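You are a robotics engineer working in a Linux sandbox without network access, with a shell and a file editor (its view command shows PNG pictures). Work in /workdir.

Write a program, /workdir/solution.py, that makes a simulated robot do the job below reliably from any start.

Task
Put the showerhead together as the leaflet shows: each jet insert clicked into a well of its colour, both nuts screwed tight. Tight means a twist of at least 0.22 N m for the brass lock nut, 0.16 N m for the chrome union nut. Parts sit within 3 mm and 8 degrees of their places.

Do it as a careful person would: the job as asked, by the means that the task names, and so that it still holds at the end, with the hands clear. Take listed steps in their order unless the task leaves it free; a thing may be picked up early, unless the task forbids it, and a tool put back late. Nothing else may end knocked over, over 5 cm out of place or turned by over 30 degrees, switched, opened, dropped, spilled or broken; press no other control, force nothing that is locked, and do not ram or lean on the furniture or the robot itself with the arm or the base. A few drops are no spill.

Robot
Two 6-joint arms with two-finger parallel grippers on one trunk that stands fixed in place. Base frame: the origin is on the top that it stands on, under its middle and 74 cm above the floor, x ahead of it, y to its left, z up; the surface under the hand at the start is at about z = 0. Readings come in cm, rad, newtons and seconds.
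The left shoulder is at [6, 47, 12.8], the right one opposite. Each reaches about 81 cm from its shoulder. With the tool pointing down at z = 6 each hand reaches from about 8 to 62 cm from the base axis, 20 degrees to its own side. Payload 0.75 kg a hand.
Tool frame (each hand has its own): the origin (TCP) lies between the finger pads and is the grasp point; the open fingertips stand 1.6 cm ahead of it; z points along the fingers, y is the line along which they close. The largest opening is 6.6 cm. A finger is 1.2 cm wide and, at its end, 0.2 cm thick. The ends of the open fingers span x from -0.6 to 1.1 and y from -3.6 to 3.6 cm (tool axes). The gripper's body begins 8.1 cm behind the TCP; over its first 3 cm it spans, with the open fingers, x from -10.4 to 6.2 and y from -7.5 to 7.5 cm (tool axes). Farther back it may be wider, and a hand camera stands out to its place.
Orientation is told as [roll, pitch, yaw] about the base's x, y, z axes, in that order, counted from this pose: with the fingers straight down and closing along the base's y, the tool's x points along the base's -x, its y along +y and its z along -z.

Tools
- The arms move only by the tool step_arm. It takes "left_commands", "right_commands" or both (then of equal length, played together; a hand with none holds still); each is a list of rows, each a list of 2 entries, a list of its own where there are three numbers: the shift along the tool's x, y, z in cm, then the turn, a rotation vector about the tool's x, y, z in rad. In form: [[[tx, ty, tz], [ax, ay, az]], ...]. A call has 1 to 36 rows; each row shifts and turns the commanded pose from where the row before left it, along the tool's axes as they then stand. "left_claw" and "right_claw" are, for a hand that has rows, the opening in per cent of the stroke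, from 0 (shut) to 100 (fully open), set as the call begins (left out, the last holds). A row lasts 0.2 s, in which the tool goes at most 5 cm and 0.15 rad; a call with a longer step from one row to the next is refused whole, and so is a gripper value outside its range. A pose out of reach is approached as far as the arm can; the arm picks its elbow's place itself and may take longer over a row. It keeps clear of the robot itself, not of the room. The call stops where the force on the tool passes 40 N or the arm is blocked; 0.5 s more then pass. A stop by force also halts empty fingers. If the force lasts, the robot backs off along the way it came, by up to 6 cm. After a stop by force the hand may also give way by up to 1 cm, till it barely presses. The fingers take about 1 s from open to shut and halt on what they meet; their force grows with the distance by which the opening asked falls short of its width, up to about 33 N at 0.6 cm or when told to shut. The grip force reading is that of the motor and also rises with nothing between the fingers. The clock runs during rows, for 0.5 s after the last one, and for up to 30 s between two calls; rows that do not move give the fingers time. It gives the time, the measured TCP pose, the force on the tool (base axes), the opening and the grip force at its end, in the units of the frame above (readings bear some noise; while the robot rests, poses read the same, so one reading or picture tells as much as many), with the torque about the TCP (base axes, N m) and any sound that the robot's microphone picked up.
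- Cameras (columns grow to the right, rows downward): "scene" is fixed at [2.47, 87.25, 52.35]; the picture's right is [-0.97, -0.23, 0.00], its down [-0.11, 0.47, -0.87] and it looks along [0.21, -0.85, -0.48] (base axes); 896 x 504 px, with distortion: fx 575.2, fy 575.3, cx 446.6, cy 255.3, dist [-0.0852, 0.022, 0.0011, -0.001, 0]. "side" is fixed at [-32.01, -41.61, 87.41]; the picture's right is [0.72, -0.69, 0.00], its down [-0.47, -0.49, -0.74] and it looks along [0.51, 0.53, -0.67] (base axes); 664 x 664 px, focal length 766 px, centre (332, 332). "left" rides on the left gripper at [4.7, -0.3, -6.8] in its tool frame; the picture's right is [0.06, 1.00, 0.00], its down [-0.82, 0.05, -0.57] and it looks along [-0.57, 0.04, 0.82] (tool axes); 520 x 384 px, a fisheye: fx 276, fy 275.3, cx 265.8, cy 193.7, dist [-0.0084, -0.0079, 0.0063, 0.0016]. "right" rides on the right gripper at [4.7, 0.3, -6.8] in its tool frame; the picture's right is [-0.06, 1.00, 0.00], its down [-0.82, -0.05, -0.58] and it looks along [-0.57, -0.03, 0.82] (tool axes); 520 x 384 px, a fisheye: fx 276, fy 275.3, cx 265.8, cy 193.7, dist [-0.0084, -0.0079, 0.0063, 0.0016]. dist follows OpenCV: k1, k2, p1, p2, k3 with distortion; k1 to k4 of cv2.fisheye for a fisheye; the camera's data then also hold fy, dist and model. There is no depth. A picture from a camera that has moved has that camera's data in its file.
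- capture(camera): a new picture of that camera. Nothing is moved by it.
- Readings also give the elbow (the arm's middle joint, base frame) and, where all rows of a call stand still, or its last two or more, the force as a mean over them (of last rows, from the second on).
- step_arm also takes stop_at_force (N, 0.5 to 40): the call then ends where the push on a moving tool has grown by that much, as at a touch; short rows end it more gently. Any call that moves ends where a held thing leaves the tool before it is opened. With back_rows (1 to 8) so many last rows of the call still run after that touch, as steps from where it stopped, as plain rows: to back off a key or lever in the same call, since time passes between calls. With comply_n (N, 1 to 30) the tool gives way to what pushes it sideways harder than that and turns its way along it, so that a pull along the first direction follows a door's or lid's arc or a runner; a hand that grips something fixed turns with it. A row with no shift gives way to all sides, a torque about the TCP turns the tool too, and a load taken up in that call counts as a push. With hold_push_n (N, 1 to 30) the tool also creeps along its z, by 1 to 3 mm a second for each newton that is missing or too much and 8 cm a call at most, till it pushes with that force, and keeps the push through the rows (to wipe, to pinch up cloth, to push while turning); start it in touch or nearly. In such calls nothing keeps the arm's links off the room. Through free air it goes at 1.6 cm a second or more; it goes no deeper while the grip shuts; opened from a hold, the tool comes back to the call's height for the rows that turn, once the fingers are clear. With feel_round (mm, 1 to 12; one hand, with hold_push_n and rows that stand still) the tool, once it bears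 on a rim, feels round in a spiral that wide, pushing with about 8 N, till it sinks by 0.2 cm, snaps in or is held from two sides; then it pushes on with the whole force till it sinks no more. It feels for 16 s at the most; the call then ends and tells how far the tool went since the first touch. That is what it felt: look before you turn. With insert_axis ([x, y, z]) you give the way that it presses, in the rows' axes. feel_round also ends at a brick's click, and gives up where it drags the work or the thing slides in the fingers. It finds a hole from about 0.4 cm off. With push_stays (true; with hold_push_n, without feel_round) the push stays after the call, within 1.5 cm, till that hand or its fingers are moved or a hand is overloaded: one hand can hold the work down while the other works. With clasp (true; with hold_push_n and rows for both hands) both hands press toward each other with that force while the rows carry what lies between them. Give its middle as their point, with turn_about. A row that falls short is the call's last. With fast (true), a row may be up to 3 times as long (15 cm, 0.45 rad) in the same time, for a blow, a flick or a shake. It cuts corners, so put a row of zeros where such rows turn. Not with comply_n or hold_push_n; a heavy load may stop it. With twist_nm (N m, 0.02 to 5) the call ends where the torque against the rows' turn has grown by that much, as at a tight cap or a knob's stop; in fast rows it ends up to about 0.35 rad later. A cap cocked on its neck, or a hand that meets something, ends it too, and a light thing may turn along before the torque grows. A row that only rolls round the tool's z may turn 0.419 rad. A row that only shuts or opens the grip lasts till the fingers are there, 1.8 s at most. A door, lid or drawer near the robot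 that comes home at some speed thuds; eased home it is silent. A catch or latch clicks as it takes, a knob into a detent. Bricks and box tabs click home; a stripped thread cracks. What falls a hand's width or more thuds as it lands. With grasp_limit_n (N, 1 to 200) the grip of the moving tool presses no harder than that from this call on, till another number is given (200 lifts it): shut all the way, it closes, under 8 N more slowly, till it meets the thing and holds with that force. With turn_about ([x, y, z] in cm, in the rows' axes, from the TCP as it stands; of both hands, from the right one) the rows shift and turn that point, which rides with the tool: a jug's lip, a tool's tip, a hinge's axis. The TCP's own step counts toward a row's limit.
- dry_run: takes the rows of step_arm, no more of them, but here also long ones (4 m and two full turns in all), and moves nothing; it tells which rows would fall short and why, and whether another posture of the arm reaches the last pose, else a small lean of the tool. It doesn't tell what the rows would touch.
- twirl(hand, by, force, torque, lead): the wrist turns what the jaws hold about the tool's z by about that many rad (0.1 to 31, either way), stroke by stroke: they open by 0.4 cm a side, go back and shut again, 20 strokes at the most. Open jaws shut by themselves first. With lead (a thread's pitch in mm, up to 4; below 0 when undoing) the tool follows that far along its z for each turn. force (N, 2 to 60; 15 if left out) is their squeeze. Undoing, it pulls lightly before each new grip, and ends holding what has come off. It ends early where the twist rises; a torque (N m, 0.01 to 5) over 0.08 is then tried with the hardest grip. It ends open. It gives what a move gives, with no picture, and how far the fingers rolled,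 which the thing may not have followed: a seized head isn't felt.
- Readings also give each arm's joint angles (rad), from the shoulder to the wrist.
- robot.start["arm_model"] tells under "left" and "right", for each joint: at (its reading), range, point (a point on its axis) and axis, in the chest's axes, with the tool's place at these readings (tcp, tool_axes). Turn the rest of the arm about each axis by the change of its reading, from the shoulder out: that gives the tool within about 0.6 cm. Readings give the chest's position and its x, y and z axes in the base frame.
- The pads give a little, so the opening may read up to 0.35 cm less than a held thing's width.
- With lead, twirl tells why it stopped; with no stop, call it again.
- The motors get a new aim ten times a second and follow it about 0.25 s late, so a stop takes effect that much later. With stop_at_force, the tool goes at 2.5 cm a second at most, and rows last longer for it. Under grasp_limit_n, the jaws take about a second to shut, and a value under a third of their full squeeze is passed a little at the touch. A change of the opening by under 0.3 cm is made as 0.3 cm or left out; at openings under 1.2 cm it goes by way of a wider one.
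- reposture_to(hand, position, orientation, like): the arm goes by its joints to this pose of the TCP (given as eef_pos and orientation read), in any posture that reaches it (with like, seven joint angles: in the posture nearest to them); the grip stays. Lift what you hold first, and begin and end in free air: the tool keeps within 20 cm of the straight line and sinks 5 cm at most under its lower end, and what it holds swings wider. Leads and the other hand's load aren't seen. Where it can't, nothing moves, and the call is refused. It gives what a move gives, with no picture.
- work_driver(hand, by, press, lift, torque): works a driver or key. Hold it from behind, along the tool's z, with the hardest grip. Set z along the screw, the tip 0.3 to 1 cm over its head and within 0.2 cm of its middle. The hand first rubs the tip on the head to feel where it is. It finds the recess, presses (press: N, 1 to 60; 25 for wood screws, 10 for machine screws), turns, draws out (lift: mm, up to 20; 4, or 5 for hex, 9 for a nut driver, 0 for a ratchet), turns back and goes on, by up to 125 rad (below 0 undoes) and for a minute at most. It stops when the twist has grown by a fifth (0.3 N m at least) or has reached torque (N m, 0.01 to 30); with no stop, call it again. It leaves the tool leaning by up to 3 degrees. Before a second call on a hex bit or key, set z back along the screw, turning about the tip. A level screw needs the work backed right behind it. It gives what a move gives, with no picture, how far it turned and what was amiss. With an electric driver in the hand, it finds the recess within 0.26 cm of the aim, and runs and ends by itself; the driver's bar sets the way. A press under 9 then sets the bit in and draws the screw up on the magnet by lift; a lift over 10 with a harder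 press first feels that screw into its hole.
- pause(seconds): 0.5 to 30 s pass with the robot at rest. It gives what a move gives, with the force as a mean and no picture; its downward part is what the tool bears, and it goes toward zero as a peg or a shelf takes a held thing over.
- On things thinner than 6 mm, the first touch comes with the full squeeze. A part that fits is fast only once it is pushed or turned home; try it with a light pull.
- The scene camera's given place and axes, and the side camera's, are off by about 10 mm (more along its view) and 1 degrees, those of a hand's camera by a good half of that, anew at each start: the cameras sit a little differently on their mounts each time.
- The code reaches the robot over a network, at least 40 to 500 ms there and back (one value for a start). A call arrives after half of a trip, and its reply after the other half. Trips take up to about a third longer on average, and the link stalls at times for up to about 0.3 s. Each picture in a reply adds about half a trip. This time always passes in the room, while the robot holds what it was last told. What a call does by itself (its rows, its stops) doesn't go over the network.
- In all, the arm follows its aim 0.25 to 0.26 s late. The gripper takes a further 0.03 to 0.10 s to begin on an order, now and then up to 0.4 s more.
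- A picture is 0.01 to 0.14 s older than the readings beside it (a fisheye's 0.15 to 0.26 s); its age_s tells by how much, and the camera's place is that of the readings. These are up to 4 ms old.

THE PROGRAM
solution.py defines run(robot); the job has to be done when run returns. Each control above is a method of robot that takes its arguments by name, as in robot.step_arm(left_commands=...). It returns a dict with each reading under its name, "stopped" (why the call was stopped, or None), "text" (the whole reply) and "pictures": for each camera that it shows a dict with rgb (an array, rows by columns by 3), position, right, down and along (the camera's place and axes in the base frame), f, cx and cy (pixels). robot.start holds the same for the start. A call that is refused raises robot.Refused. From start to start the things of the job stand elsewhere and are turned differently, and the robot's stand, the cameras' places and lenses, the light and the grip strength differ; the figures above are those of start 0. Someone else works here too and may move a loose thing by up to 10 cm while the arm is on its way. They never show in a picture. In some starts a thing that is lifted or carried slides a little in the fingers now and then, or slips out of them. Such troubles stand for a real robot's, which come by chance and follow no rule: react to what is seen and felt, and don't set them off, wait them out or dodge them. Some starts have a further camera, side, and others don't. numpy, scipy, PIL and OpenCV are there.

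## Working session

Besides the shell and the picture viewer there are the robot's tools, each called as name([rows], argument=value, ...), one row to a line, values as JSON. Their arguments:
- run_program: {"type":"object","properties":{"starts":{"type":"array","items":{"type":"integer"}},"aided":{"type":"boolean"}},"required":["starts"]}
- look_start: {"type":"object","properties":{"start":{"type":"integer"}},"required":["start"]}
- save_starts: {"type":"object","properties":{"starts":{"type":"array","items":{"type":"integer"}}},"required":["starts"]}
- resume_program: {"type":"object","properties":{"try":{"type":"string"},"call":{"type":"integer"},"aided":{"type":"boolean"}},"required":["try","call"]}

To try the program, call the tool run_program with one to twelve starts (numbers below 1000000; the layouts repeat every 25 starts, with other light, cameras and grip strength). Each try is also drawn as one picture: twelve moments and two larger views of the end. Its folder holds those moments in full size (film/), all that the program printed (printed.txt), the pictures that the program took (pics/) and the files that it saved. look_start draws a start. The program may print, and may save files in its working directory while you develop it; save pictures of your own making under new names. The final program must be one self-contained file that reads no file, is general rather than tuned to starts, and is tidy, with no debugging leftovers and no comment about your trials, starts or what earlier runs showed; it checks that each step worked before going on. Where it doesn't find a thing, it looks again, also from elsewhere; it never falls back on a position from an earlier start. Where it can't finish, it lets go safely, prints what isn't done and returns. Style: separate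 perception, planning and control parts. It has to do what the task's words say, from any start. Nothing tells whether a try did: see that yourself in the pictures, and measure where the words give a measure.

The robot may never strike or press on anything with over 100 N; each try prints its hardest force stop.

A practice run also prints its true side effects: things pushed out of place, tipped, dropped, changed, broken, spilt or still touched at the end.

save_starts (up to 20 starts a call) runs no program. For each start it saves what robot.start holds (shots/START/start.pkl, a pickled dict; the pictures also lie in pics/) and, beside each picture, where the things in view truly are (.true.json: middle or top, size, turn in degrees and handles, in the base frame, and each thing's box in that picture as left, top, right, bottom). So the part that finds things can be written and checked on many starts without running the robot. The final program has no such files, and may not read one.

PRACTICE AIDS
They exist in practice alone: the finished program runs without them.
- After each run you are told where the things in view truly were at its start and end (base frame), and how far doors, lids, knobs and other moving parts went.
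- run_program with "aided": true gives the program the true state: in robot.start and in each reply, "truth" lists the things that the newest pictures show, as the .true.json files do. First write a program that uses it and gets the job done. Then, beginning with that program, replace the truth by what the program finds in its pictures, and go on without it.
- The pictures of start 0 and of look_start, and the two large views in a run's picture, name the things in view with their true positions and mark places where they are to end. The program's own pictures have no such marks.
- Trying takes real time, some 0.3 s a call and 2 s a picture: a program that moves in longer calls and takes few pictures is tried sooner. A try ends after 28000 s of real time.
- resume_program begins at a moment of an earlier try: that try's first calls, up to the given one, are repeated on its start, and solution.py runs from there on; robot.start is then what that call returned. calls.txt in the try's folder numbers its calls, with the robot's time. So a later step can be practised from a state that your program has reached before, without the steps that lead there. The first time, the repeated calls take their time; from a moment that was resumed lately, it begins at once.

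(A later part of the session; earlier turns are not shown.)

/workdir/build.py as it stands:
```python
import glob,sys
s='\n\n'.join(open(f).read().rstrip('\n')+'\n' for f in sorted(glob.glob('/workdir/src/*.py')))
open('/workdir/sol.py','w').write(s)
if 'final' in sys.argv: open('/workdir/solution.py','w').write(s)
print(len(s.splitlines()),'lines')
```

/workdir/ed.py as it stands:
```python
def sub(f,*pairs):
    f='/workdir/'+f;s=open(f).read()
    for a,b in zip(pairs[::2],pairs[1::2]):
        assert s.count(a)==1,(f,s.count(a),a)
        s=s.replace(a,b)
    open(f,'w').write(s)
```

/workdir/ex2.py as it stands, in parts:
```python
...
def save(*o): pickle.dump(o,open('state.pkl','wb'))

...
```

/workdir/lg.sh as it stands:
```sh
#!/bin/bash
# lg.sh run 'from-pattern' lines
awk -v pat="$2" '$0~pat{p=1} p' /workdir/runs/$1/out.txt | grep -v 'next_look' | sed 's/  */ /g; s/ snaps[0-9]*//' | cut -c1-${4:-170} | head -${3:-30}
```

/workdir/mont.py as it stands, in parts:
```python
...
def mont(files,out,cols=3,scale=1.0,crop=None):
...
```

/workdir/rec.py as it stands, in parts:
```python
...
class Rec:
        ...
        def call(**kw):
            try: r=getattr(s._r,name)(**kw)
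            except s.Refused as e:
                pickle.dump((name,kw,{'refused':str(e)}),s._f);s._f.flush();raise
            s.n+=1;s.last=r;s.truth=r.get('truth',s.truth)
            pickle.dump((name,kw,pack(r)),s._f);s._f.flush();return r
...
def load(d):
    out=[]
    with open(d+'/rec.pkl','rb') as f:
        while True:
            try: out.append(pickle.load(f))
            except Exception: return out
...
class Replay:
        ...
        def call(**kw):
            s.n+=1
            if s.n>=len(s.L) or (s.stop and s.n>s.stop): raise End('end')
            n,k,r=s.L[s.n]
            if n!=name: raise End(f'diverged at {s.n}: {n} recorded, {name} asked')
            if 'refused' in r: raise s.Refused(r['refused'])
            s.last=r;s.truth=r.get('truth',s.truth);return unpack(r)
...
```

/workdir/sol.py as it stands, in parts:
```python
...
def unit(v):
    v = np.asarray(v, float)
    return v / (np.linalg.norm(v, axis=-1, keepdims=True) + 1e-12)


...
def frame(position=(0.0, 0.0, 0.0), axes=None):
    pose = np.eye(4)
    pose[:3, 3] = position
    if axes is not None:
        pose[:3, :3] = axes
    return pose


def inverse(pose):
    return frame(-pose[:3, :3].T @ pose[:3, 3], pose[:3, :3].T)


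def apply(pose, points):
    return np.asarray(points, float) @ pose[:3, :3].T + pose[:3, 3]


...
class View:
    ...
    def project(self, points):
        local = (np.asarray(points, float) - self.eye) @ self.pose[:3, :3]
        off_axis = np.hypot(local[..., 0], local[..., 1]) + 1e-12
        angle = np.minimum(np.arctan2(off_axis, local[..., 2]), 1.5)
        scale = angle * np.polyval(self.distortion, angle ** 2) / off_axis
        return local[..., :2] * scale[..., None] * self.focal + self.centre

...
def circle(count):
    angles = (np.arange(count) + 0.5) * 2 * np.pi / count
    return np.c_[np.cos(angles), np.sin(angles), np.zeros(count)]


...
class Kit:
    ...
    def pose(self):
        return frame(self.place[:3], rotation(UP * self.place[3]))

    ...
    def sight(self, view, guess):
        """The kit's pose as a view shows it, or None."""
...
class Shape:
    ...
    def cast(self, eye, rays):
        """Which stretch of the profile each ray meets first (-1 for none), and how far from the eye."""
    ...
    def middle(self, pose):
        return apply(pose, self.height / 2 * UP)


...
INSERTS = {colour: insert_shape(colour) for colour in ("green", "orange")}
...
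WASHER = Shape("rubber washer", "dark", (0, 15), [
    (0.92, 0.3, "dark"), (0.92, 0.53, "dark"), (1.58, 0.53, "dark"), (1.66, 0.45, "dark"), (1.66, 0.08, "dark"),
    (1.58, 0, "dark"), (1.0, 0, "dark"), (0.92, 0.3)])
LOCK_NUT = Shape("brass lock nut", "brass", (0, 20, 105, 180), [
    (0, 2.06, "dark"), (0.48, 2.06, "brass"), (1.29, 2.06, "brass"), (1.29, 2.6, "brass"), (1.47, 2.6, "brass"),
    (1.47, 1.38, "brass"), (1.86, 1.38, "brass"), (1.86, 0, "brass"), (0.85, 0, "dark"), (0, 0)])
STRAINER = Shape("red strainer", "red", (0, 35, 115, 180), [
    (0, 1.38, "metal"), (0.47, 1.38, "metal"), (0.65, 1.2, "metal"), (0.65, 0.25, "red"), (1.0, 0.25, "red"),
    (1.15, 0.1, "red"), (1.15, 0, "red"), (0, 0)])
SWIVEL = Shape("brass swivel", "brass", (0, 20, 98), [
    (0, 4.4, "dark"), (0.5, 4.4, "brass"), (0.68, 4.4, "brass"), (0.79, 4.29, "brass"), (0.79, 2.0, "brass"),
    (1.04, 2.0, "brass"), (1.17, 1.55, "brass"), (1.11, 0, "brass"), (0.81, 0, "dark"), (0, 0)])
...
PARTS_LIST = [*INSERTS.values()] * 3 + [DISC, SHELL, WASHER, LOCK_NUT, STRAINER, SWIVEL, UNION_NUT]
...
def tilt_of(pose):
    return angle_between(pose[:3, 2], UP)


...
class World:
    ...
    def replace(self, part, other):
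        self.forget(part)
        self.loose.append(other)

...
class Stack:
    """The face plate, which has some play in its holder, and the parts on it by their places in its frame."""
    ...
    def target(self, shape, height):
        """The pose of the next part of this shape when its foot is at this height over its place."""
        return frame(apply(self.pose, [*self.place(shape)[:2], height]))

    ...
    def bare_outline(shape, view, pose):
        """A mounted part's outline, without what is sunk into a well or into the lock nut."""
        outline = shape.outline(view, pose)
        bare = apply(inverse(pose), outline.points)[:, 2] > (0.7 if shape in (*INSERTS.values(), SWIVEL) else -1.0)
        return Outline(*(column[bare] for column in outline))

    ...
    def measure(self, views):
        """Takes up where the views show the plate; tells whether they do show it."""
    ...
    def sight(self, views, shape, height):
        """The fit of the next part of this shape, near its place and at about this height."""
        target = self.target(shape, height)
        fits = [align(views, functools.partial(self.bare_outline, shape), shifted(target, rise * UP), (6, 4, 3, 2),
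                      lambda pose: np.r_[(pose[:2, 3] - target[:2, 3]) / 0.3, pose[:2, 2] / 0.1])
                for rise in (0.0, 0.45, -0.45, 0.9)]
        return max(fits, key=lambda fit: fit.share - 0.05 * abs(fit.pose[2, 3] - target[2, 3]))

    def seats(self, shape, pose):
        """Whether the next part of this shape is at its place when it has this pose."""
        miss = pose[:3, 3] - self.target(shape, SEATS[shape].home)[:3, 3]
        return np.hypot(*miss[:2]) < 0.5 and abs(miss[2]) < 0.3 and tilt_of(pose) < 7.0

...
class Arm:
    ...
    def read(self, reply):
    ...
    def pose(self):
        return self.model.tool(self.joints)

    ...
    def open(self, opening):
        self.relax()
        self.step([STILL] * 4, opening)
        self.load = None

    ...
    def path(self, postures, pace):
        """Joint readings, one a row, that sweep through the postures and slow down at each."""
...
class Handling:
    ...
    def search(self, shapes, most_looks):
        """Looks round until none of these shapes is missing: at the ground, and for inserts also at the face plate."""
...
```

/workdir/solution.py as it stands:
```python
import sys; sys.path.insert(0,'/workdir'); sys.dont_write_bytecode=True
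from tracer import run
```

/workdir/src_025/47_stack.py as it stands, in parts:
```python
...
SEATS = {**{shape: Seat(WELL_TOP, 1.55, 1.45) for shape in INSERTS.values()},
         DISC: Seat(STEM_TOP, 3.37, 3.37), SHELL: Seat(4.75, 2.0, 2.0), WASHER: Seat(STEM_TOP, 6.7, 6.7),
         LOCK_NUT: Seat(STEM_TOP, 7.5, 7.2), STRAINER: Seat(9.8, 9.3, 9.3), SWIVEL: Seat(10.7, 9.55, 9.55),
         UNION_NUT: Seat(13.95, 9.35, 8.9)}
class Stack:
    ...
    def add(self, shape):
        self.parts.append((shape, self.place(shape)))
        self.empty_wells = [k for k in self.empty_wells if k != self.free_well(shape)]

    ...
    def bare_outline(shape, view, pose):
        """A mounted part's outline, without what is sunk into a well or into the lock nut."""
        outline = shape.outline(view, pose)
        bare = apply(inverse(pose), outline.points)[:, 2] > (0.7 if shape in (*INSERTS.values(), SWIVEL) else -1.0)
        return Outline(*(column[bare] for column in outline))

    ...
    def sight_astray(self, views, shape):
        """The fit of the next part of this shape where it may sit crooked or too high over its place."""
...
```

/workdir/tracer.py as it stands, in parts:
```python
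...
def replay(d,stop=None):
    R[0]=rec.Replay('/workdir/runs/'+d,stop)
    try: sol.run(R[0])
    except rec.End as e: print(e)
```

```bash
cd /workdir && cat > t_sight.py <<'EOF'
"""dev: collects Stack.sight calls of a run: (run, n, stack, views, shape, height, fit, truth)."""
import sys;d=sys.argv[1]
sys.path.insert(0,'/workdir/runs/'+d)
import io,contextlib,tracer,sol,rec,snapio,copy
OUT=[]
def hk(r,s,v,sh,h):
    s=copy.copy(s);s.parts=list(s.parts);s.empty_wells=list(s.empty_wells)
    OUT.append((d,tracer.R[0].n,s,[copy.copy(x) for x in v],sh,h,r,[t for t in tracer.R[0].truth or []]))
tracer.HOOK['sight']=hk
with contextlib.redirect_stdout(io.StringIO()) as o: tracer.replay(d)
OUT=[o for o in OUT if len(o[3])>1 and o[4] not in sol.INSERTS.values()]
snapio.save(OUT,tracer.R[0],f'/workdir/snaps/sight_{d}.pkl');print(d,len(OUT),o.getvalue()[-60:])
EOF
ls runs | grep 027_ | timeout 570 xargs -P2 -n1 python3 t_sight.py; cat hv.py; du -sh snaps; df -h /workdir | tail -1
```

```text
027_start53 7 [34.34  9.77  0.16] yaw-0.0
The showerhead is put together.

027_start54 7  [33.65  9.68  0.04] yaw0.3
The showerhead is put together.

027_start63 7  [34.39  9.99  0.03] yaw0.0
The showerhead is put together.

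027_start57 8 [34.36  9.77  0.12] yaw-0.3
The showerhead is put together.

027_start75 7  [29.69 10.31  0.16] yaw0.5
The showerhead is put together.

027_start77 7 [34.4   9.29 -0.03] yaw-0.9
The showerhead is put together.

027_start80 6 d
Not mounted: red strainer, brass swivel, chrome union nut

027_start84 10  [33.75 10.48  0.04] yaw0.9
The showerhead is put together.

027_start91 7 [33.88 10.01  0.12] yaw-0.4
The showerhead is put together.

027_start95 7 [34.13  9.96  0.07] yaw-0.1
The showerhead is put together.

027_start96 8  [34.11  9.95  0.16] yaw0.2
The showerhead is put together.

027_start99 7  [34.62 10.67  0.02] yaw0.9
The showerhead is put together.

import sys; sys.path.insert(0,'/workdir')
import sol,snapio,mont,cv2,numpy as np
from sol import *
def crop(v,sh,h,draw=True,S=7,W=36):
    P=v.tool@h;c=v.project(sh.middle(P)).astype(int);o=c-W
    im=cv2.resize(np.clip(255*(v.rgb[o[1]:o[1]+2*W,o[0]:o[0]+2*W,::-1]/255)**.7,0,255).astype(np.uint8),None,fx=S,fy=S,interpolation=cv2.INTER_CUBIC)
    return im,o
def draw(im,o,v,sh,h,col,S=7):
    for p in v.project(sh.outline(v,v.tool@h).points): cv2.circle(im,tuple(((p-o+.5)*S).astype(int)),2,col,-1)
if __name__=='__main__':
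  ims=[]
  for s,ns in((72,(721,723,780,782)),(61,(524,546))):
    for d,n,v,sh,h,r,T in snapio.load(None,f'held_025_start{s}'):
        if n in ns:
            im,o=crop(v,sh,h);draw(im,o,v,sh,h,(0,255,0));draw(im,o,v,sh,r[0],(255,255,0));ims.append(im)
  mont.mont(ims,'v/a.png',3,1)
2.8G	snaps
/dev/vda        252G   11G   71G  13% /
```

```bash
cd /workdir && cat > t_sight2.py <<'EOF'
import sol,snapio,mont,cv2,glob,numpy as np
from sol import *
np.set_printoptions(precision=2,suppress=True,linewidth=200)
def crop(v,p,S=6,W=30):
    c=v.project(p).astype(int);o=c-W
    return cv2.resize(np.clip(255*(v.rgb[o[1]:o[1]+2*W,o[0]:o[0]+2*W,::-1]/255)**.7,0,255).astype(np.uint8),None,fx=S,fy=S,interpolation=cv2.INTER_CUBIC),o
def draw(im,o,v,pts,col,S=6):
    for p in v.project(pts): cv2.circle(im,tuple(((p-o+.5)*S).astype(int)),1,col,-1)
ALL=[x for f in sorted(glob.glob('snaps/sight_027*.pkl')) for x in snapio.load(None,f[6:-4])]
if __name__=='__main__':
    ims=[]
    for sh in PARTS_LIST[6:]:
        print(sh.name)
        for d,n,st,V,s,h,fit,T in ALL:
            if s is sh:
                t=[t for t in T if t['name']==s.name][0];m=fit.pose[:3,3]-st.target(s,h)[:3,3]
                print('  ',d[-2:],n,m,f"t{tilt_of(fit.pose):.1f} sh{fit.share:.2f} true z{t['centre'][2]} t{t['tilt']}",end=' |' if sh is not STRAINER else '\n') if sh is STRAINER or not st.seats(s,fit.pose) or abs(m[2])>.2 or fit.share<.5 else 0
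                if s is STRAINER and (d[-2:],n) in(('80',598),('57',559),('96',570)):
                    for v in V:
                        im,o=crop(v,s.middle(fit.pose));draw(im,o,v,st.bare_outline(s,v,fit.pose).points,(255,255,0));draw(im,o,v,st.bare_outline(s,v,st.target(s,h)).points,(0,255,0));ims.append(im)
        print()
    mont.mont(ims,'v/a.png',3,1)
EOF
timeout 500 python3 t_sight2.py
```

```text
spreader disc

back shell

rubber washer

brass lock nut

red strainer
   53 606 [ 0.1  -0.04  0.15] t2.3 sh0.70 true z10.0 t0
   54 580 [0.02 0.05 0.24] t0.8 sh0.80 true z10.0 t0
   57 559 [ 0.05 -0.07  0.39] t0.4 sh0.67 true z10.0 t0
   57 596 [-0.02  0.04  0.06] t1.1 sh0.64 true z10.0 t0
   63 592 [ 0.   -0.06  0.1 ] t2.6 sh0.70 true z10.0 t0
   75 547 [ 0.07 -0.01  0.29] t0.8 sh0.70 true z10.0 t0
   77 586 [-0.03 -0.03  0.13] t1.8 sh0.69 true z10.0 t0
   80 598 [0.06 0.07 0.38] t2.8 sh0.73 true z10.0 t0
   80 630 [ 0.07 -0.06  0.37] t0.4 sh0.74 true z10.0 t0
   84 556 [ 0.08 -0.18  0.11] t3.2 sh0.68 true z10.0 t0
   91 555 [0.01 0.08 0.25] t1.3 sh0.68 true z10.0 t0
   95 607 [ 0.01 -0.02  0.16] t2.4 sh0.65 true z10.0 t0
   96 570 [0.03 0.11 0.43] t4.8 sh0.65 true z10.0 t0
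   96 602 [ 0.04 -0.09  0.04] t2.1 sh0.73 true z10.0 t0
   99 562 [0.04 0.04 0.29] t1.6 sh0.71 true z10.0 t0

brass swivel
   84 596 [ 0.07  0.08 -0.85] t2.2 sh0.29 true z2.0 t98 |   84 600 [-0.08 -0.04 -0.94] t3.1 sh0.32 true z2.0 t98 |   84 604 [-0.07  0.17 -0.56] t4.5 sh0.24 true z2.0 t98 |
chrome union nut
```

View /workdir/v/a.png

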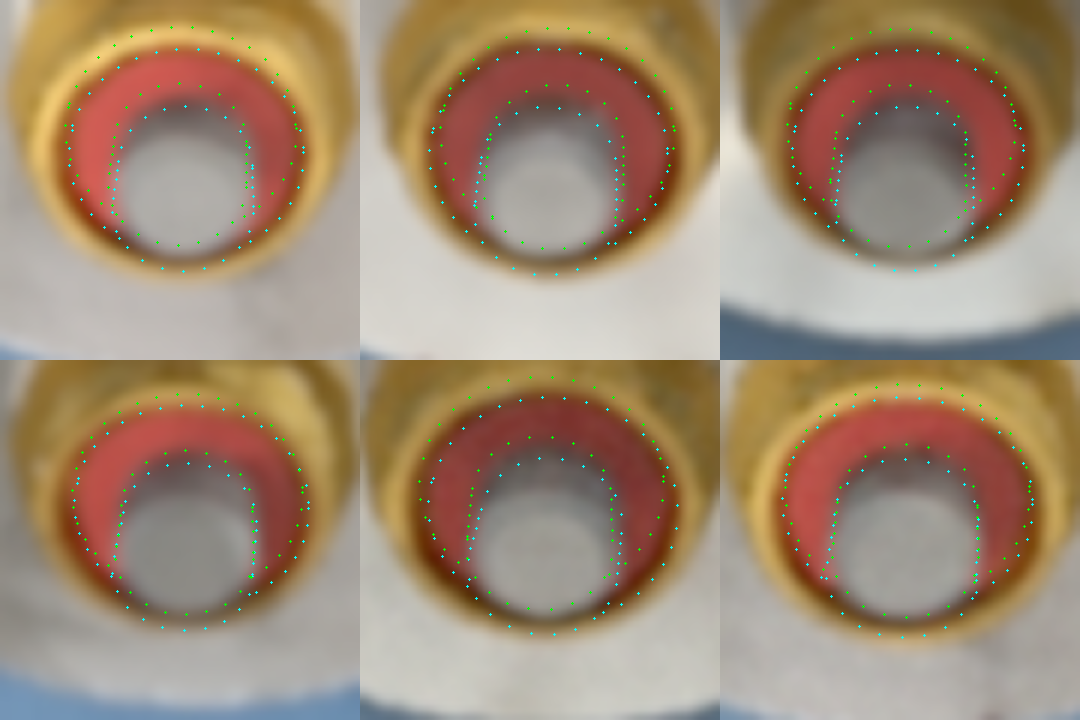

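```bash
cd /workdir && cat > /tmp/c.py <<'EOF'
import sys;sys.path.insert(0,'/workdir')
from t_sight2 import *
import copy
def mk(st,mode):
    def outline(shape,view,pose):
        o=shape.outline(view,pose);keep=np.ones(len(o.points),bool)
        nut=inverse(st.pose@frame(SEATS[LOCK_NUT].home*UP));eye=apply(nut,view.eye);s=apply(nut,o.points)-eye
        if mode&1: keep&=LOCK_NUT.cast(eye,unit(s))[1]>np.linalg.norm(s,axis=1)-.1
        if mode&2: keep&=np.hypot(*apply(inverse(pose),o.points)[:,:2].T)<.8
        return Outline(*(c[keep] for c in o))
    return outline
for mode in (1,2,5,6):
    R=[]
    for d,n,st,V,s,h,fit,T in ALL:
        if s is STRAINER:
            st=copy.copy(st);st.bare_outline=Stack.bare_outline
            if mode&4: st.measure(V)
            st.bare_outline=mk(st,mode);f=st.sight(V,s,h);R.append(np.r_[f.pose[:3,3]-st.target(s,h)[:3,3],tilt_of(f.pose),f.share])
    R=np.array(R);print(mode,'z',R[:,2],'\n  t',R[:,3].round(0),'\n  sh',R[:,4],'xy',np.hypot(*R[:,:2].T).max().round(2))
EOF
timeout 500 python3 /tmp/c.py
```

```text
1 z [0.14 0.03 0.13 0.05 0.1  0.1  0.1  0.38 0.36 0.12 0.12 0.14 0.13 0.03 0.23] 
  t [3. 2. 2. 1. 2. 3. 2. 3. 0. 4. 0. 2. 2. 2. 1.] 
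  sh [0.77 0.91 0.66 0.76 0.76 0.72 0.75 0.72 0.74 0.75 0.83 0.72 0.75 0.79 0.69] xy 0.21
2 z [0.03 0.01 0.1  0.05 0.07 0.06 0.07 0.13 0.17 0.1  0.08 0.11 0.11 0.   0.17] 
  t [1. 0. 1. 1. 0. 1. 1. 0. 1. 0. 0. 2. 1. 1. 2.] 
  sh [1.   1.   0.98 0.98 0.98 0.98 1.   0.85 0.82 1.   1.   1.   0.98 1.   0.94] xy 0.16
5 z [0.15 0.04 0.09 0.08 0.09 0.07 0.07 0.34 0.29 0.04 0.09 0.11 0.09 0.08 0.13] 
  t [3. 2. 3. 1. 2. 3. 2. 2. 1. 3. 0. 2. 2. 2. 1.] 
  sh [0.79 0.87 0.69 0.75 0.81 0.75 0.78 0.74 0.74 0.77 0.85 0.72 0.76 0.79 0.69] xy 0.1
6 z [ 0.03 -0.    0.06  0.07  0.06  0.04  0.04  0.08  0.11  0.03  0.06  0.08  0.06  0.05  0.07] 
  t [1. 0. 1. 1. 1. 1. 2. 0. 2. 0. 0. 2. 1. 1. 2.] 
  sh [1.   1.   0.98 0.97 1.   0.98 1.   0.85 0.81 1.   1.   1.   0.98 1.   0.92] xy 0.08
```

```bash
cd /workdir && python3 - <<'EOF'
from ed import sub
sub('src/47_stack.py','''        bare = apply(inverse(pose), outline.points)[:, 2] > (0.7 if shape in (*INSERTS.values(), SWIVEL) else -1.0)
''','''        x, y, z = apply(inverse(pose), outline.points).T
        bare = np.hypot(x, y) < 0.8 if shape is STRAINER else z > (0.7 if shape in (*INSERTS.values(), SWIVEL) else -1.0)
''')
EOF
python3 build.py; cat > /tmp/c.py <<'EOF'
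import sys;sys.path.insert(0,'/workdir')
from t_sight2 import *
import copy
for d,n,st,V,s,h,fit,T in ALL:
    if s in (LOCK_NUT,STRAINER,WASHER,SWIVEL) and d[-2:] in('53','54','57','80','96','99'):
        st=copy.copy(st);st.add(s);nx=PARTS_LIST[PARTS_LIST.index(s)+1];f=st.sight(V,nx,SEATS[nx].home);g=st.sight_astray(V,nx)
        print(d[-2:],'absent',nx.name[-8:],f"{f.share:.2f} seats {st.seats(nx,f.pose)} astray {g.share:.2f} {st.seats(nx,g.pose)}")
EOF
timeout 500 python3 /tmp/c.py | sort -k3; ./lg.sh 027_start84 'take <red strainer' 60 200
```

```text
2221 lines
96 absent lock nut 0.13 seats False astray 0.16 False
80 absent lock nut 0.13 seats False astray 0.17 False
54 absent lock nut 0.13 seats False astray 0.18 False
57 absent lock nut 0.13 seats False astray 0.18 False
53 absent lock nut 0.13 seats True astray 0.15 False
99 absent lock nut 0.18 seats False astray 0.18 False
54 absent nion nut 0.35 seats True astray 0.29 False
57 absent nion nut 0.38 seats True astray 0.35 True
96 absent nion nut 0.39 seats True astray 0.25 True
99 absent nion nut 0.39 seats True astray 0.31 False
53 absent nion nut 0.41 seats True astray 0.26 False
99 absent s swivel 0.19 seats True astray 0.24 False
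80 absent s swivel 0.20 seats False astray 0.20 False
80 absent s swivel 0.22 seats False astray 0.23 False
96 absent s swivel 0.22 seats True astray 0.24 False
96 absent s swivel 0.24 seats False astray 0.21 False
54 absent s swivel 0.24 seats False astray 0.24 False
57 absent s swivel 0.24 seats False astray 0.24 False
57 absent s swivel 0.24 seats False astray 0.25 False
53 absent s swivel 0.24 seats False astray 0.26 False
53 absent strainer 0.29 seats True astray 0.33 False
99 absent strainer 0.30 seats True astray 0.34 False
57 absent strainer 0.31 seats False astray 0.35 False
96 absent strainer 0.31 seats True astray 0.29 False
80 absent strainer 0.32 seats False astray 0.38 False
54 absent strainer 0.35 seats True astray 0.34 False
[518 t1114] take <red strainer [19.25 39.54 1.61] t0 h-15 s0.97 d26 err[-0.95 0.24 0.01] T0><grasp c3.0 L slant-0 tilt0 yaw-74>
[520 t1114] inspect -> <red strainer [19.29 39.61 1.79] t0 h112 s0.94 d12 err[-0.91 0.31 0.19] T0>
[521 t1138] step -> left hand out of reach, approached as far as the arm can: row 3 (row 3: the arm would meet the robot's body; short by 0.4 cm and 0.0 rad) tip[18.81 39.45 3.04] F[-0.5 0.2 1.1] o2.8
[522 t1140] take TROUBLE the fingers do not get round it
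red strainer: the fingers do not get round it
[522 t1140] take <red strainer [19.29 39.61 1.79] t0 h113 s0.94 d12 err[-0.91 0.31 0.19] T0><grasp c3.0 L slant-0 tilt0 yaw16>
[524 t1140] inspect -> <red strainer [19.26 39.61 1.76] t0 h-160 s0.98 d12 err[-0.94 0.31 0.16] T0>
[531 t1159] shut -> tip[19.22 39.62 1.71] F[-0.06 0.4 2.82] o1.18
[534 t1159] fit_held -> [ 0.28 -0.01 2.24] sl-1.1 => [ 0.28 -0. 2.25] sl-1.1 share0.94 err[-0.86 0.35 0.14] T1
[534 t1159] mount red strainer P[33.8 10.39 9.25]
[536 t1159] fit_held -> [ 0.28 -0. 2.25] sl-1.1 => [0.24 0.01 2.14] sl-0.5 share0.93 err[-0.41 0.32 -0.31] T0
[546 t1188] settle -> [-0.2 0.2 0.96]
[547 t1191] lower -> True foot[34.02 10.19 9. ] F[-10.2 13.85 19.63] o1.18
[548 t1191] fit_held -> [0.24 0.01 2.14] sl-0.5 => [0.13 0.01 2.18] sl-0.8 share0.66 err[-0.32 0.3 -0.36] T0
[556 t1191] sight -> <fit [33.88 10.21 9.36] t3.2 share0.68> err[-0.44 0.45 0.05] T0
[556 t1191] measure -> True [33.86 10.31 0.01] yaw0.9
[556 t1191] take <brass swivel [26.64 47.17 2.21] t0 h-30 s0.82 d14 err[-0.96 0.47 0.01] T0><grasp c0.0 L slant-0 tilt0 yaw0>
[558 t1191] inspect -> <brass swivel [26.59 47.14 2.32] t0 h49 s0.96 d14 err[-1.01 0.44 0.12] T0>
[568 t1234] shut -> tip[26.48 47.17 2.83] F[ 0.67 -0.21 -0.5 ] o1.44
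[571 t1234] fit_held -> [ 0.24 -0.01 4.29] sl0.9 => [ 0.28 -0. 4.35] sl1.3 share0.89 err[-1.04 0.42 0.07] T1
[571 t1234] mount brass swivel P[33.86 10.31 9.56]
[573 t1234] fit_held -> [ 0.28 -0. 4.35] sl1.3 => [ 0.5 -0.03 4.27] sl5.1 share0.73 err[-0.46 0.43 0.04] T4
[583 t1265] settle -> [-0.29 0.29 1.25]
[587 t1275] lower -> True foot[34.16 10.06 9.71] F[ 2.43 -3.38 7.88] o1.44
[588 t1275] fit_held -> [ 0.5 -0.03 4.27] sl5.1 => [0.73 0.01 4.18] sl6.8 share0.43 err[-0.38 0.31 -0.15] T19
[596 t1275] sight -> <fit [33.93 10.4 8.71] t2.2 share0.29> err[-6.15 14.32 8.91] T98
[600 t1275] sight -> <fit [33.78 10.27 8.62] t3.1 share0.32> err[-6.15 14.27 8.82] T98
[604 t1275] sight -> <fit [33.79 10.48 9. ] t4.5 share0.24> err[-6.18 14.21 9.19] T98
[604 t1275] mount TROUBLE it is not seen at its place
brass swivel: it is not seen at its place
[632 t1275] take <brass swivel [39.71 -2.44 3.07] t0 h-20 s0.56 d33 err[-0.29 1.46 1.07] T98><grasp c2.6 R slant-0 tilt0 yaw53>
[635 t1275] inspect -> <brass swivel [39.74 -2.51 1.82] t99 h-87 s0.56 d13 err[-0.26 1.39 -0.18] T98>
[635 t1275] take TROUBLE it is not where it was
brass swivel: it is not where it was
[635 t1275] look_closely <brass swivel [39.74 -3.35 1.83] t99 h-87 s0.88 d13 err[-0.26 0.55 -0.17] T98>
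[637 t1275] inspect -> <brass swivel [39.74 -3.33 1.87] t98 h-88 s0.83 d14 err[-0.26 0.57 -0.13] T98>
[637 t1275] take <brass swivel [39.74 -3.33 1.87] t98 h-88 s0.83 d14 err[-0.26 0.57 -0.13] T98><grasp c6.3 R slant54 tilt44 yaw-88>
[639 t1275] inspect -> <brass swivel [39.78 -3.34 1.84] t98 h-87 s0.86 d12 err[-0.22 0.56 -0.16] T98>
[643 t1430] shut -> tip[39.79 -2.06 1.65] F[-2.41 -1.82 0.22] o2.2
[646 t1430] fit_held -> [ 1.39 -0.01 1.89] sl54.0 => [1.39 0.05 1.79] sl53.7 share0.83 err[-0.22 0.54 0.02] T97
[646 t1430] put_down foot[39.54 -1.18 5.52] F[-0.1 -0.3 -2.1] o2.2
[649 t1430] fit_held -> [1.39 0.05 1.79] sl53.7 => [1.37 0.05 1.79] sl53.4 share0.68 err[-0.27 0.37 0.05] T8
[654 t1455] lower -> True foot[22.65 1.2 1.12] F[-2.33 -5.56 10.46] o2.2
[660 t1455] inspect -> <brass swivel [22.64 1.14 3.13] t0 h-49 s0.75 d16 err[-0.36 0.34 0.03] T0>
[660 t1455] take <brass swivel [22.64 1.14 3.13] t0 h-49 s0.75 d16 err[-0.36 0.34 0.03] T0><grasp c0.0 L slant-0 tilt0 yaw-70>
[663 t1455] inspect -> <brass swivel [22.59 1.17 3.12] t0 h-154 s0.73 d12 err[-0.41 0.37 0.02] T0>
[667 t1488] shut -> tip[22.58 1.25 3.45] F[-0.85 2.03 0.87] o1.44
[670 t1488] fit_held -> [0.21 0.01 4.13] sl-0.2 => [0.2 0. 4.2] sl0.2 share0.96 err[-0.32 0.25 -0. ] T1
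[670 t1488] mount brass swivel P[33.86 10.31 9.56]
[674 t1488] measure -> True [33.74 10.48 0.01] yaw0.9
[676 t1488] fit_held -> [0.2 0. 4.2] sl0.2 => [ 0.18 -0. 4.2 ] sl-0.1 share0.65 err[-0.53 0.38 -0.05] T0
[679 t1515] settle -> [ 0.04 0.03 -0.2 ]
[684 t1527] lower -> True foot[33.77 10.53 9.56] F[-0.48 0.58 9.5 ] o1.44
[685 t1527] fit_held -> [ 0.18 -0. 4.2 ] sl-0.1 => [ 0.2 -0. 4.19] sl0.2 share0.63 err[-0.46 0.41 -0.02] T0
[693 t1527] sight -> <fit [33.74 10.53 9.62] t0.3 share0.75> err[-0.55 0.43 0.02] T0
[693 t1527] measure -> True [33.75 10.48 0.04] yaw0.9
[693 t1527] take <chrome union nut [24.06 24.73 2.51] t0 h-74 s0.85 d12 err[-0.74 0.33 0.01] T0><grasp c0.0 L slant-0 tilt0 yaw-51>
[695 t1527] inspect -> <chrome union nut [24.1 24.72 2.55] t0 h11 s0.85 d13 err[-0.7 0.32 0.05] T0>
[699 t1557] shut -> tip[24.02 24.78 2.1 ] F[-1.3 1.56 0.09] o3.57
[702 t1557] fit_held -> [ 0.17 -0. 2.78] sl-0.2 => [0.17 0.02 2.79] sl0.2 share0.63 err[-0.72 0.3 0.1 ] T0
```

```bash
cd /workdir && python3 - <<'EOF'
import glob,re,collections
S=collections.defaultdict(list)
for f in sorted(glob.glob('/workdir/runs/02[57]_*/out.txt')):
    L=open(f).read().split('\n');name=None
    for i,l in enumerate(L):
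        m=re.search(r'mount ([a-z ]+) P',l)
        if m: name=m.group(1)
        if 'sight ->' in l and 'measure -> ' in L[i+1]: S[name].append(float(re.search(r'share([\d.]+)',l).group(1)))
for k,v in S.items(): print(k,len(v),sorted(v)[:8],sorted(v)[len(v)//2])
EOF
cat > t_calls.py <<'EOF'
"""dev: t_calls.py RUN from to: replays and prints aim, joints, bias, force at each call."""
import sys;d=sys.argv[1];a,b=int(sys.argv[2]),int(sys.argv[3])
sys.path.insert(0,'/workdir/runs/'+d)
import io,contextlib,tracer,sol,rec,numpy as np
OUT=[];cmd=sol.Arm.command
def c(s,aims,*x,**k):
    r=cmd(s,aims,*x,**k)
    if tracer.R[0].n>=a: OUT.append(f"{tracer.R[0].n} {sys._getframe(2).f_code.co_name[:6]:6} n{len(aims):2} tip{sol.apply(s.pose,sol.FINGERTIP)} lead{(1e3*(s.aim-s.joints)).round().astype(int)} bias{(1e3*s.bias).round().astype(int)} F{s.force.round(1)}".replace('  ',' '))
    return r
sol.Arm.command=c
with contextlib.redirect_stdout(io.StringIO()) as o: tracer.replay(d,b)
print('\n'.join(OUT))
EOF
timeout 300 python3 t_calls.py 027_start84 516 588 | sed 's/  */ /g; s/\[ /[/g'
```

```text
green jet insert 72 [0.49, 0.49, 0.49, 0.49, 0.5, 0.5, 0.5, 0.51] 0.66
orange jet insert 71 [0.81, 0.82, 0.84, 0.88, 0.88, 0.88, 0.88, 0.88] 0.91
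spreader disc 23 [0.63, 0.63, 0.66, 0.68, 0.68, 0.68, 0.69, 0.69] 0.69
back shell 23 [0.5, 0.51, 0.51, 0.52, 0.52, 0.53, 0.53, 0.53] 0.55
rubber washer 23 [0.6, 0.6, 0.61, 0.63, 0.64, 0.64, 0.65, 0.65] 0.66
brass lock nut 23 [0.59, 0.64, 0.66, 0.69, 0.7, 0.73, 0.74, 0.74] 0.76
red strainer 21 [0.64, 0.64, 0.64, 0.65, 0.65, 0.68, 0.68, 0.69] 0.7
brass swivel 20 [0.65, 0.69, 0.69, 0.69, 0.69, 0.7, 0.71, 0.71] 0.73
chrome union nut 20 [0.64, 0.65, 0.66, 0.66, 0.66, 0.67, 0.67, 0.67] 0.7
517 travel n19 tip[34.53 12.55 14.98] lead[-3 12 -2 5 2 -36] bias[-3 -7 -1 4 -3 -37] F[0.4 -0.6 0.8]
519 travel n18 tip[18.4 39.11 3.93] lead[-57 37 -10 -4 -12 -84] bias[0 -1 -5 2 1 -34] F[0.9 0.6 1.6]
521 travel n 5 tip[18.81 39.45 3.04] lead[0 0 0 0 0 0] bias[-54 26 -17 -1 -8 -86] F[-0.5 0.2 1.1]
522 travel n 4 tip[20.17 40.29 3.94] lead[2 -10 -13 -3 8 4] bias[-54 26 -17 -1 -8 -86] F[-0.9 0.8 -0.3]
523 travel n18 tip[19.15 39.44 4.09] lead[-1 -9 -1 0 3 -6] bias[5 3 -11 -1 4 6] F[2.5 -0.3 -0.1]
525 travel n 5 tip[19.14 39.61 2.58] lead[-1 11 8 -4 -20 -1] bias[-4 3 -9 -1 2 -8] F[0.1 0.4 1.6]
526 travel n 6 tip[19.21 39.62 2.36] lead[-5 15 19 -4 -45 6] bias[-4 0 -1 -1 -16 -4] F[1. -0.2 1.6]
527 travel n 6 tip[19.19 39.64 2.35] lead[-1 28 37 -2 -87 10] bias[-4 3 11 -1 -42 3] F[-0.2 0.3 1.4]
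528 settle n 4 tip[19.18 39.64 2.26] lead[2 63 37 -4 -107 13] bias[-4 15 28 -1 -84 7] F[0. 0. 1.2]
529 settle n 4 tip[19.15 39.67 2.01] lead[2 85 36 -4 -118 14] bias[-2 50 29 -1 -103 11] F[-0.5 -0.1 1.4]
530 settle n 4 tip[19.22 39.61 1.71] lead[1 85 35 -4 -116 12] bias[-1 72 29 -1 -114 11] F[0.5 0.1 0.8]
532 travel n 4 tip[19.56 39.46 2.41] lead[2 66 28 -3 -107 13] bias[-1 73 29 -1 -114 11] F[-0.7 -0.8 -1.8]
533 travel n 5 tip[19.98 39.26 5.16] lead[2 48 33 -3 -94 13] bias[-1 75 32 -1 -110 11] F[0.3 -0.3 -1.6]
535 travel n27 tip[34.15 9.68 10.07] lead[-3 28 59 4 -73 -1] bias[-1 59 40 -1 -97 11] F[0. 0.4 15.2]
537 travel n 9 tip[34.3 9.49 10.05] lead[-8 15 64 4 -67 6] bias[-1 59 40 -1 -97 11] F[3.3 -5.3 11.1]
538 travel n 9 tip[34.31 9.48 10.06] lead[-8 27 56 4 -50 -5] bias[-1 59 40 -1 -97 11] F[3.3 -4.2 12.5]
539 travel n 8 tip[34.35 9.41 10.06] lead[-8 31 58 4 -49 0] bias[-1 59 40 -1 -97 11] F[3.6 -6.1 14.3]
540 settle n 4 tip[33.68 10.54 9.56] lead[-5 27 47 7 -49 -6] bias[-1 59 40 -1 -97 11] F[2.1 -2.8 10.9]
541 settle n 4 tip[33.83 10.41 9.57] lead[-4 28 44 6 -89 -3] bias[-1 59 40 -1 -97 11] F[-4.7 7.4 15.1]
542 settle n 4 tip[33.87 10.34 9.56] lead[-4 29 40 6 -77 -1] bias[-1 59 40 -1 -97 11] F[-3.9 5. 9.3]
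543 settle n 4 tip[33.9 10.29 9.57] lead[-3 27 39 5 -79 1] bias[-1 59 40 -1 -97 11] F[-3.3 4.8 6.9]
544 settle n 4 tip[33.91 10.28 9.57] lead[-3 26 40 5 -80 0] bias[-1 59 40 -1 -97 11] F[-4.9 7.1 10.8]
545 settle n 4 tip[33.92 10.27 9.58] lead[-3 26 41 5 -79 0] bias[-1 59 40 -1 -97 11] F[-6. 8.2 10.4]
546 settle n 4 tip[33.93 10.27 9.57] lead[-3 28 39 5 -75 0] bias[-1 59 40 -1 -97 11] F[-4.5 6.4 10.2]
547 travel n 8 tip[33.97 10.25 9.54] lead[-5 57 29 5 -74 1] bias[-1 59 40 -1 -97 11] F[-10.2 13.8 19.6]
549 open n 2 tip[33.98 10.24 9.54] lead[-4 56 36 2 -97 9] bias[-1 59 40 -1 -97 11] F[-13. 17.9 21.6]
551 travel n 4 tip[34.08 10.13 9.6 ] lead[-4 38 33 2 -91 -3] bias[-1 59 40 -1 -97 11] F[-10.5 13.9 16.6]
552 travel n 6 tip[34.58 9.48 11.47] lead[-4 13 34 3 -57 3] bias[-1 59 40 -1 -97 11] F[-0.6 2.5 -0.9]
553 travel n15 tip[31.61 10.53 15.22] lead[-3 -15 58 1 -69 20] bias[-1 26 42 -1 -61 5] F[1.5 -2.5 0.9]
555 travel n22 tip[34.67 12.5 16.35] lead[-7 -16 63 6 -72 -12] bias[-6 -4 51 4 -66 18] F[1.2 -0.6 0. ]
557 travel n24 tip[25.83 47.07 6.26] lead[-8 53 46 -4 -93 2] bias[-4 -5 54 3 -68 -10] F[0.3 -0.3 1. ]
559 travel n 6 tip[26.29 47.13 3.5 ] lead[-9 66 38 -4 -95 6] bias[-5 42 38 -1 -90 0] F[0.6 -0.1 1.1]
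560 travel n 6 tip[26.33 47.14 2.95] lead[-8 64 26 -4 -100 5] bias[-5 55 35 -1 -92 4] F[-1.9 -0.2 -0.2]
561 travel n 5 tip[26.29 47.17 2.67] lead[-5 66 39 -7 -104 9] bias[-5 54 35 -1 -97 3] F[-0.9 -0.8 0.7]
562 settle n 4 tip[26.32 47.22 2.54] lead[-6 65 35 -3 -104 5] bias[-5 54 34 -3 -101 7] F[-0.1 0.4 0. ]
563 settle n 4 tip[26.6 47.08 2.88] lead[-2 53 33 -6 -101 5] bias[-5 54 34 -3 -101 7] F[1.3 -0.1 -0.8]
564 settle n 4 tip[26.63 47.16 2.69] lead[-9 68 34 -4 -92 3] bias[-5 59 34 -3 -100 7] F[-0.2 0.1 1.9]
565 settle n 4 tip[26.38 47.17 2.62] lead[-2 68 31 -12 -92 16] bias[-6 58 34 -3 -95 6] F[0.3 0.3 -0.3]
566 settle n 4 tip[26.48 47.24 2.58] lead[-3 65 32 -7 -100 7] bias[-5 58 34 -9 -95 14] F[0.4 0.1 0.8]
567 settle n 4 tip[26.45 47.17 2.81] lead[-5 53 31 -1 -96 4] bias[-5 58 34 -9 -96 9] F[1.2 0.1 -1.4]
569 travel n 4 tip[26.42 47.09 3.28] lead[-5 51 23 -7 -91 10] bias[-6 60 34 -4 -96 6] F[-0.6 -0.4 -2.3]
570 travel n 6 tip[26.64 47.09 6.21] lead[-3 39 28 -8 -85 13] bias[-6 61 32 -4 -95 8] F[-0.2 0.4 -1.5]
572 travel n29 tip[34.63 9.65 13.31] lead[-3 17 64 4 -66 -1] bias[-6 50 36 -5 -88 11] F[2.1 -3.1 12.2]
574 travel n12 tip[34.33 9.61 12.37] lead[-6 -9 56 4 -66 2] bias[-6 50 36 -5 -88 11] F[4. -4.3 1.4]
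575 travel n11 tip[34.34 9.74 12.3 ] lead[-11 -4 56 6 -63 -1] bias[-6 50 36 -5 -88 11] F[2.8 -3.3 3.2]
576 travel n10 tip[34.43 9.73 12.27] lead[-9 2 54 5 -58 -3] bias[-6 50 36 -5 -88 11] F[2.7 -3. 5.3]
577 settle n 4 tip[34.11 9.98 12.37] lead[-2 1 60 4 -54 1] bias[-6 50 36 -5 -88 11] F[4.9 -7.1 5.5]
578 settle n 4 tip[34.09 10.04 12.42] lead[-1 1 62 4 -55 3] bias[-6 50 36 -5 -88 11] F[5. -7.1 5.1]
579 settle n 4 tip[34.07 10.07 12.43] lead[-2 2 60 4 -54 0] bias[-6 50 36 -5 -88 11] F[3.8 -4.6 5.1]
580 settle n 4 tip[34.06 10.13 12.41] lead[-2 3 58 6 -54 1] bias[-6 50 36 -5 -88 11] F[3.3 -4.5 5.7]
581 settle n 4 tip[34.04 10.17 12.43] lead[-1 4 57 5 -55 0] bias[-6 50 36 -5 -88 11] F[2.9 -4.6 4.9]
582 settle n 4 tip[34.07 10.1 12.38] lead[-2 13 55 7 -64 -2] bias[-6 50 36 -5 -88 11] F[1.7 -1.1 4.1]
583 settle n 4 tip[34.08 10.07 12.38] lead[-1 3 57 5 -60 4] bias[-6 50 36 -5 -88 11] F[3.5 -2.3 4.5]
584 travel n 8 tip[34.34 9.79 12.32] lead[-11 12 35 6 -57 0] bias[-6 50 36 -5 -88 11] F[-1.9 2.3 -1.3]
585 travel n 8 tip[33.94 10.28 12.46] lead[-7 -3 52 2 -58 1] bias[-7 25 39 3 -61 3] F[2.3 -3.2 2.9]
586 travel n 5 tip[34.05 10.15 12.4 ] lead[-5 7 59 5 -66 0] bias[-7 25 39 3 -61 3] F[2.2 -2.6 7.2]
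587 travel n 5 tip[34.09 10.13 12.38] lead[-10 12 56 9 -61 0] bias[-7 25 39 3 -61 3] F[2.4 -3.4 7.9]
```

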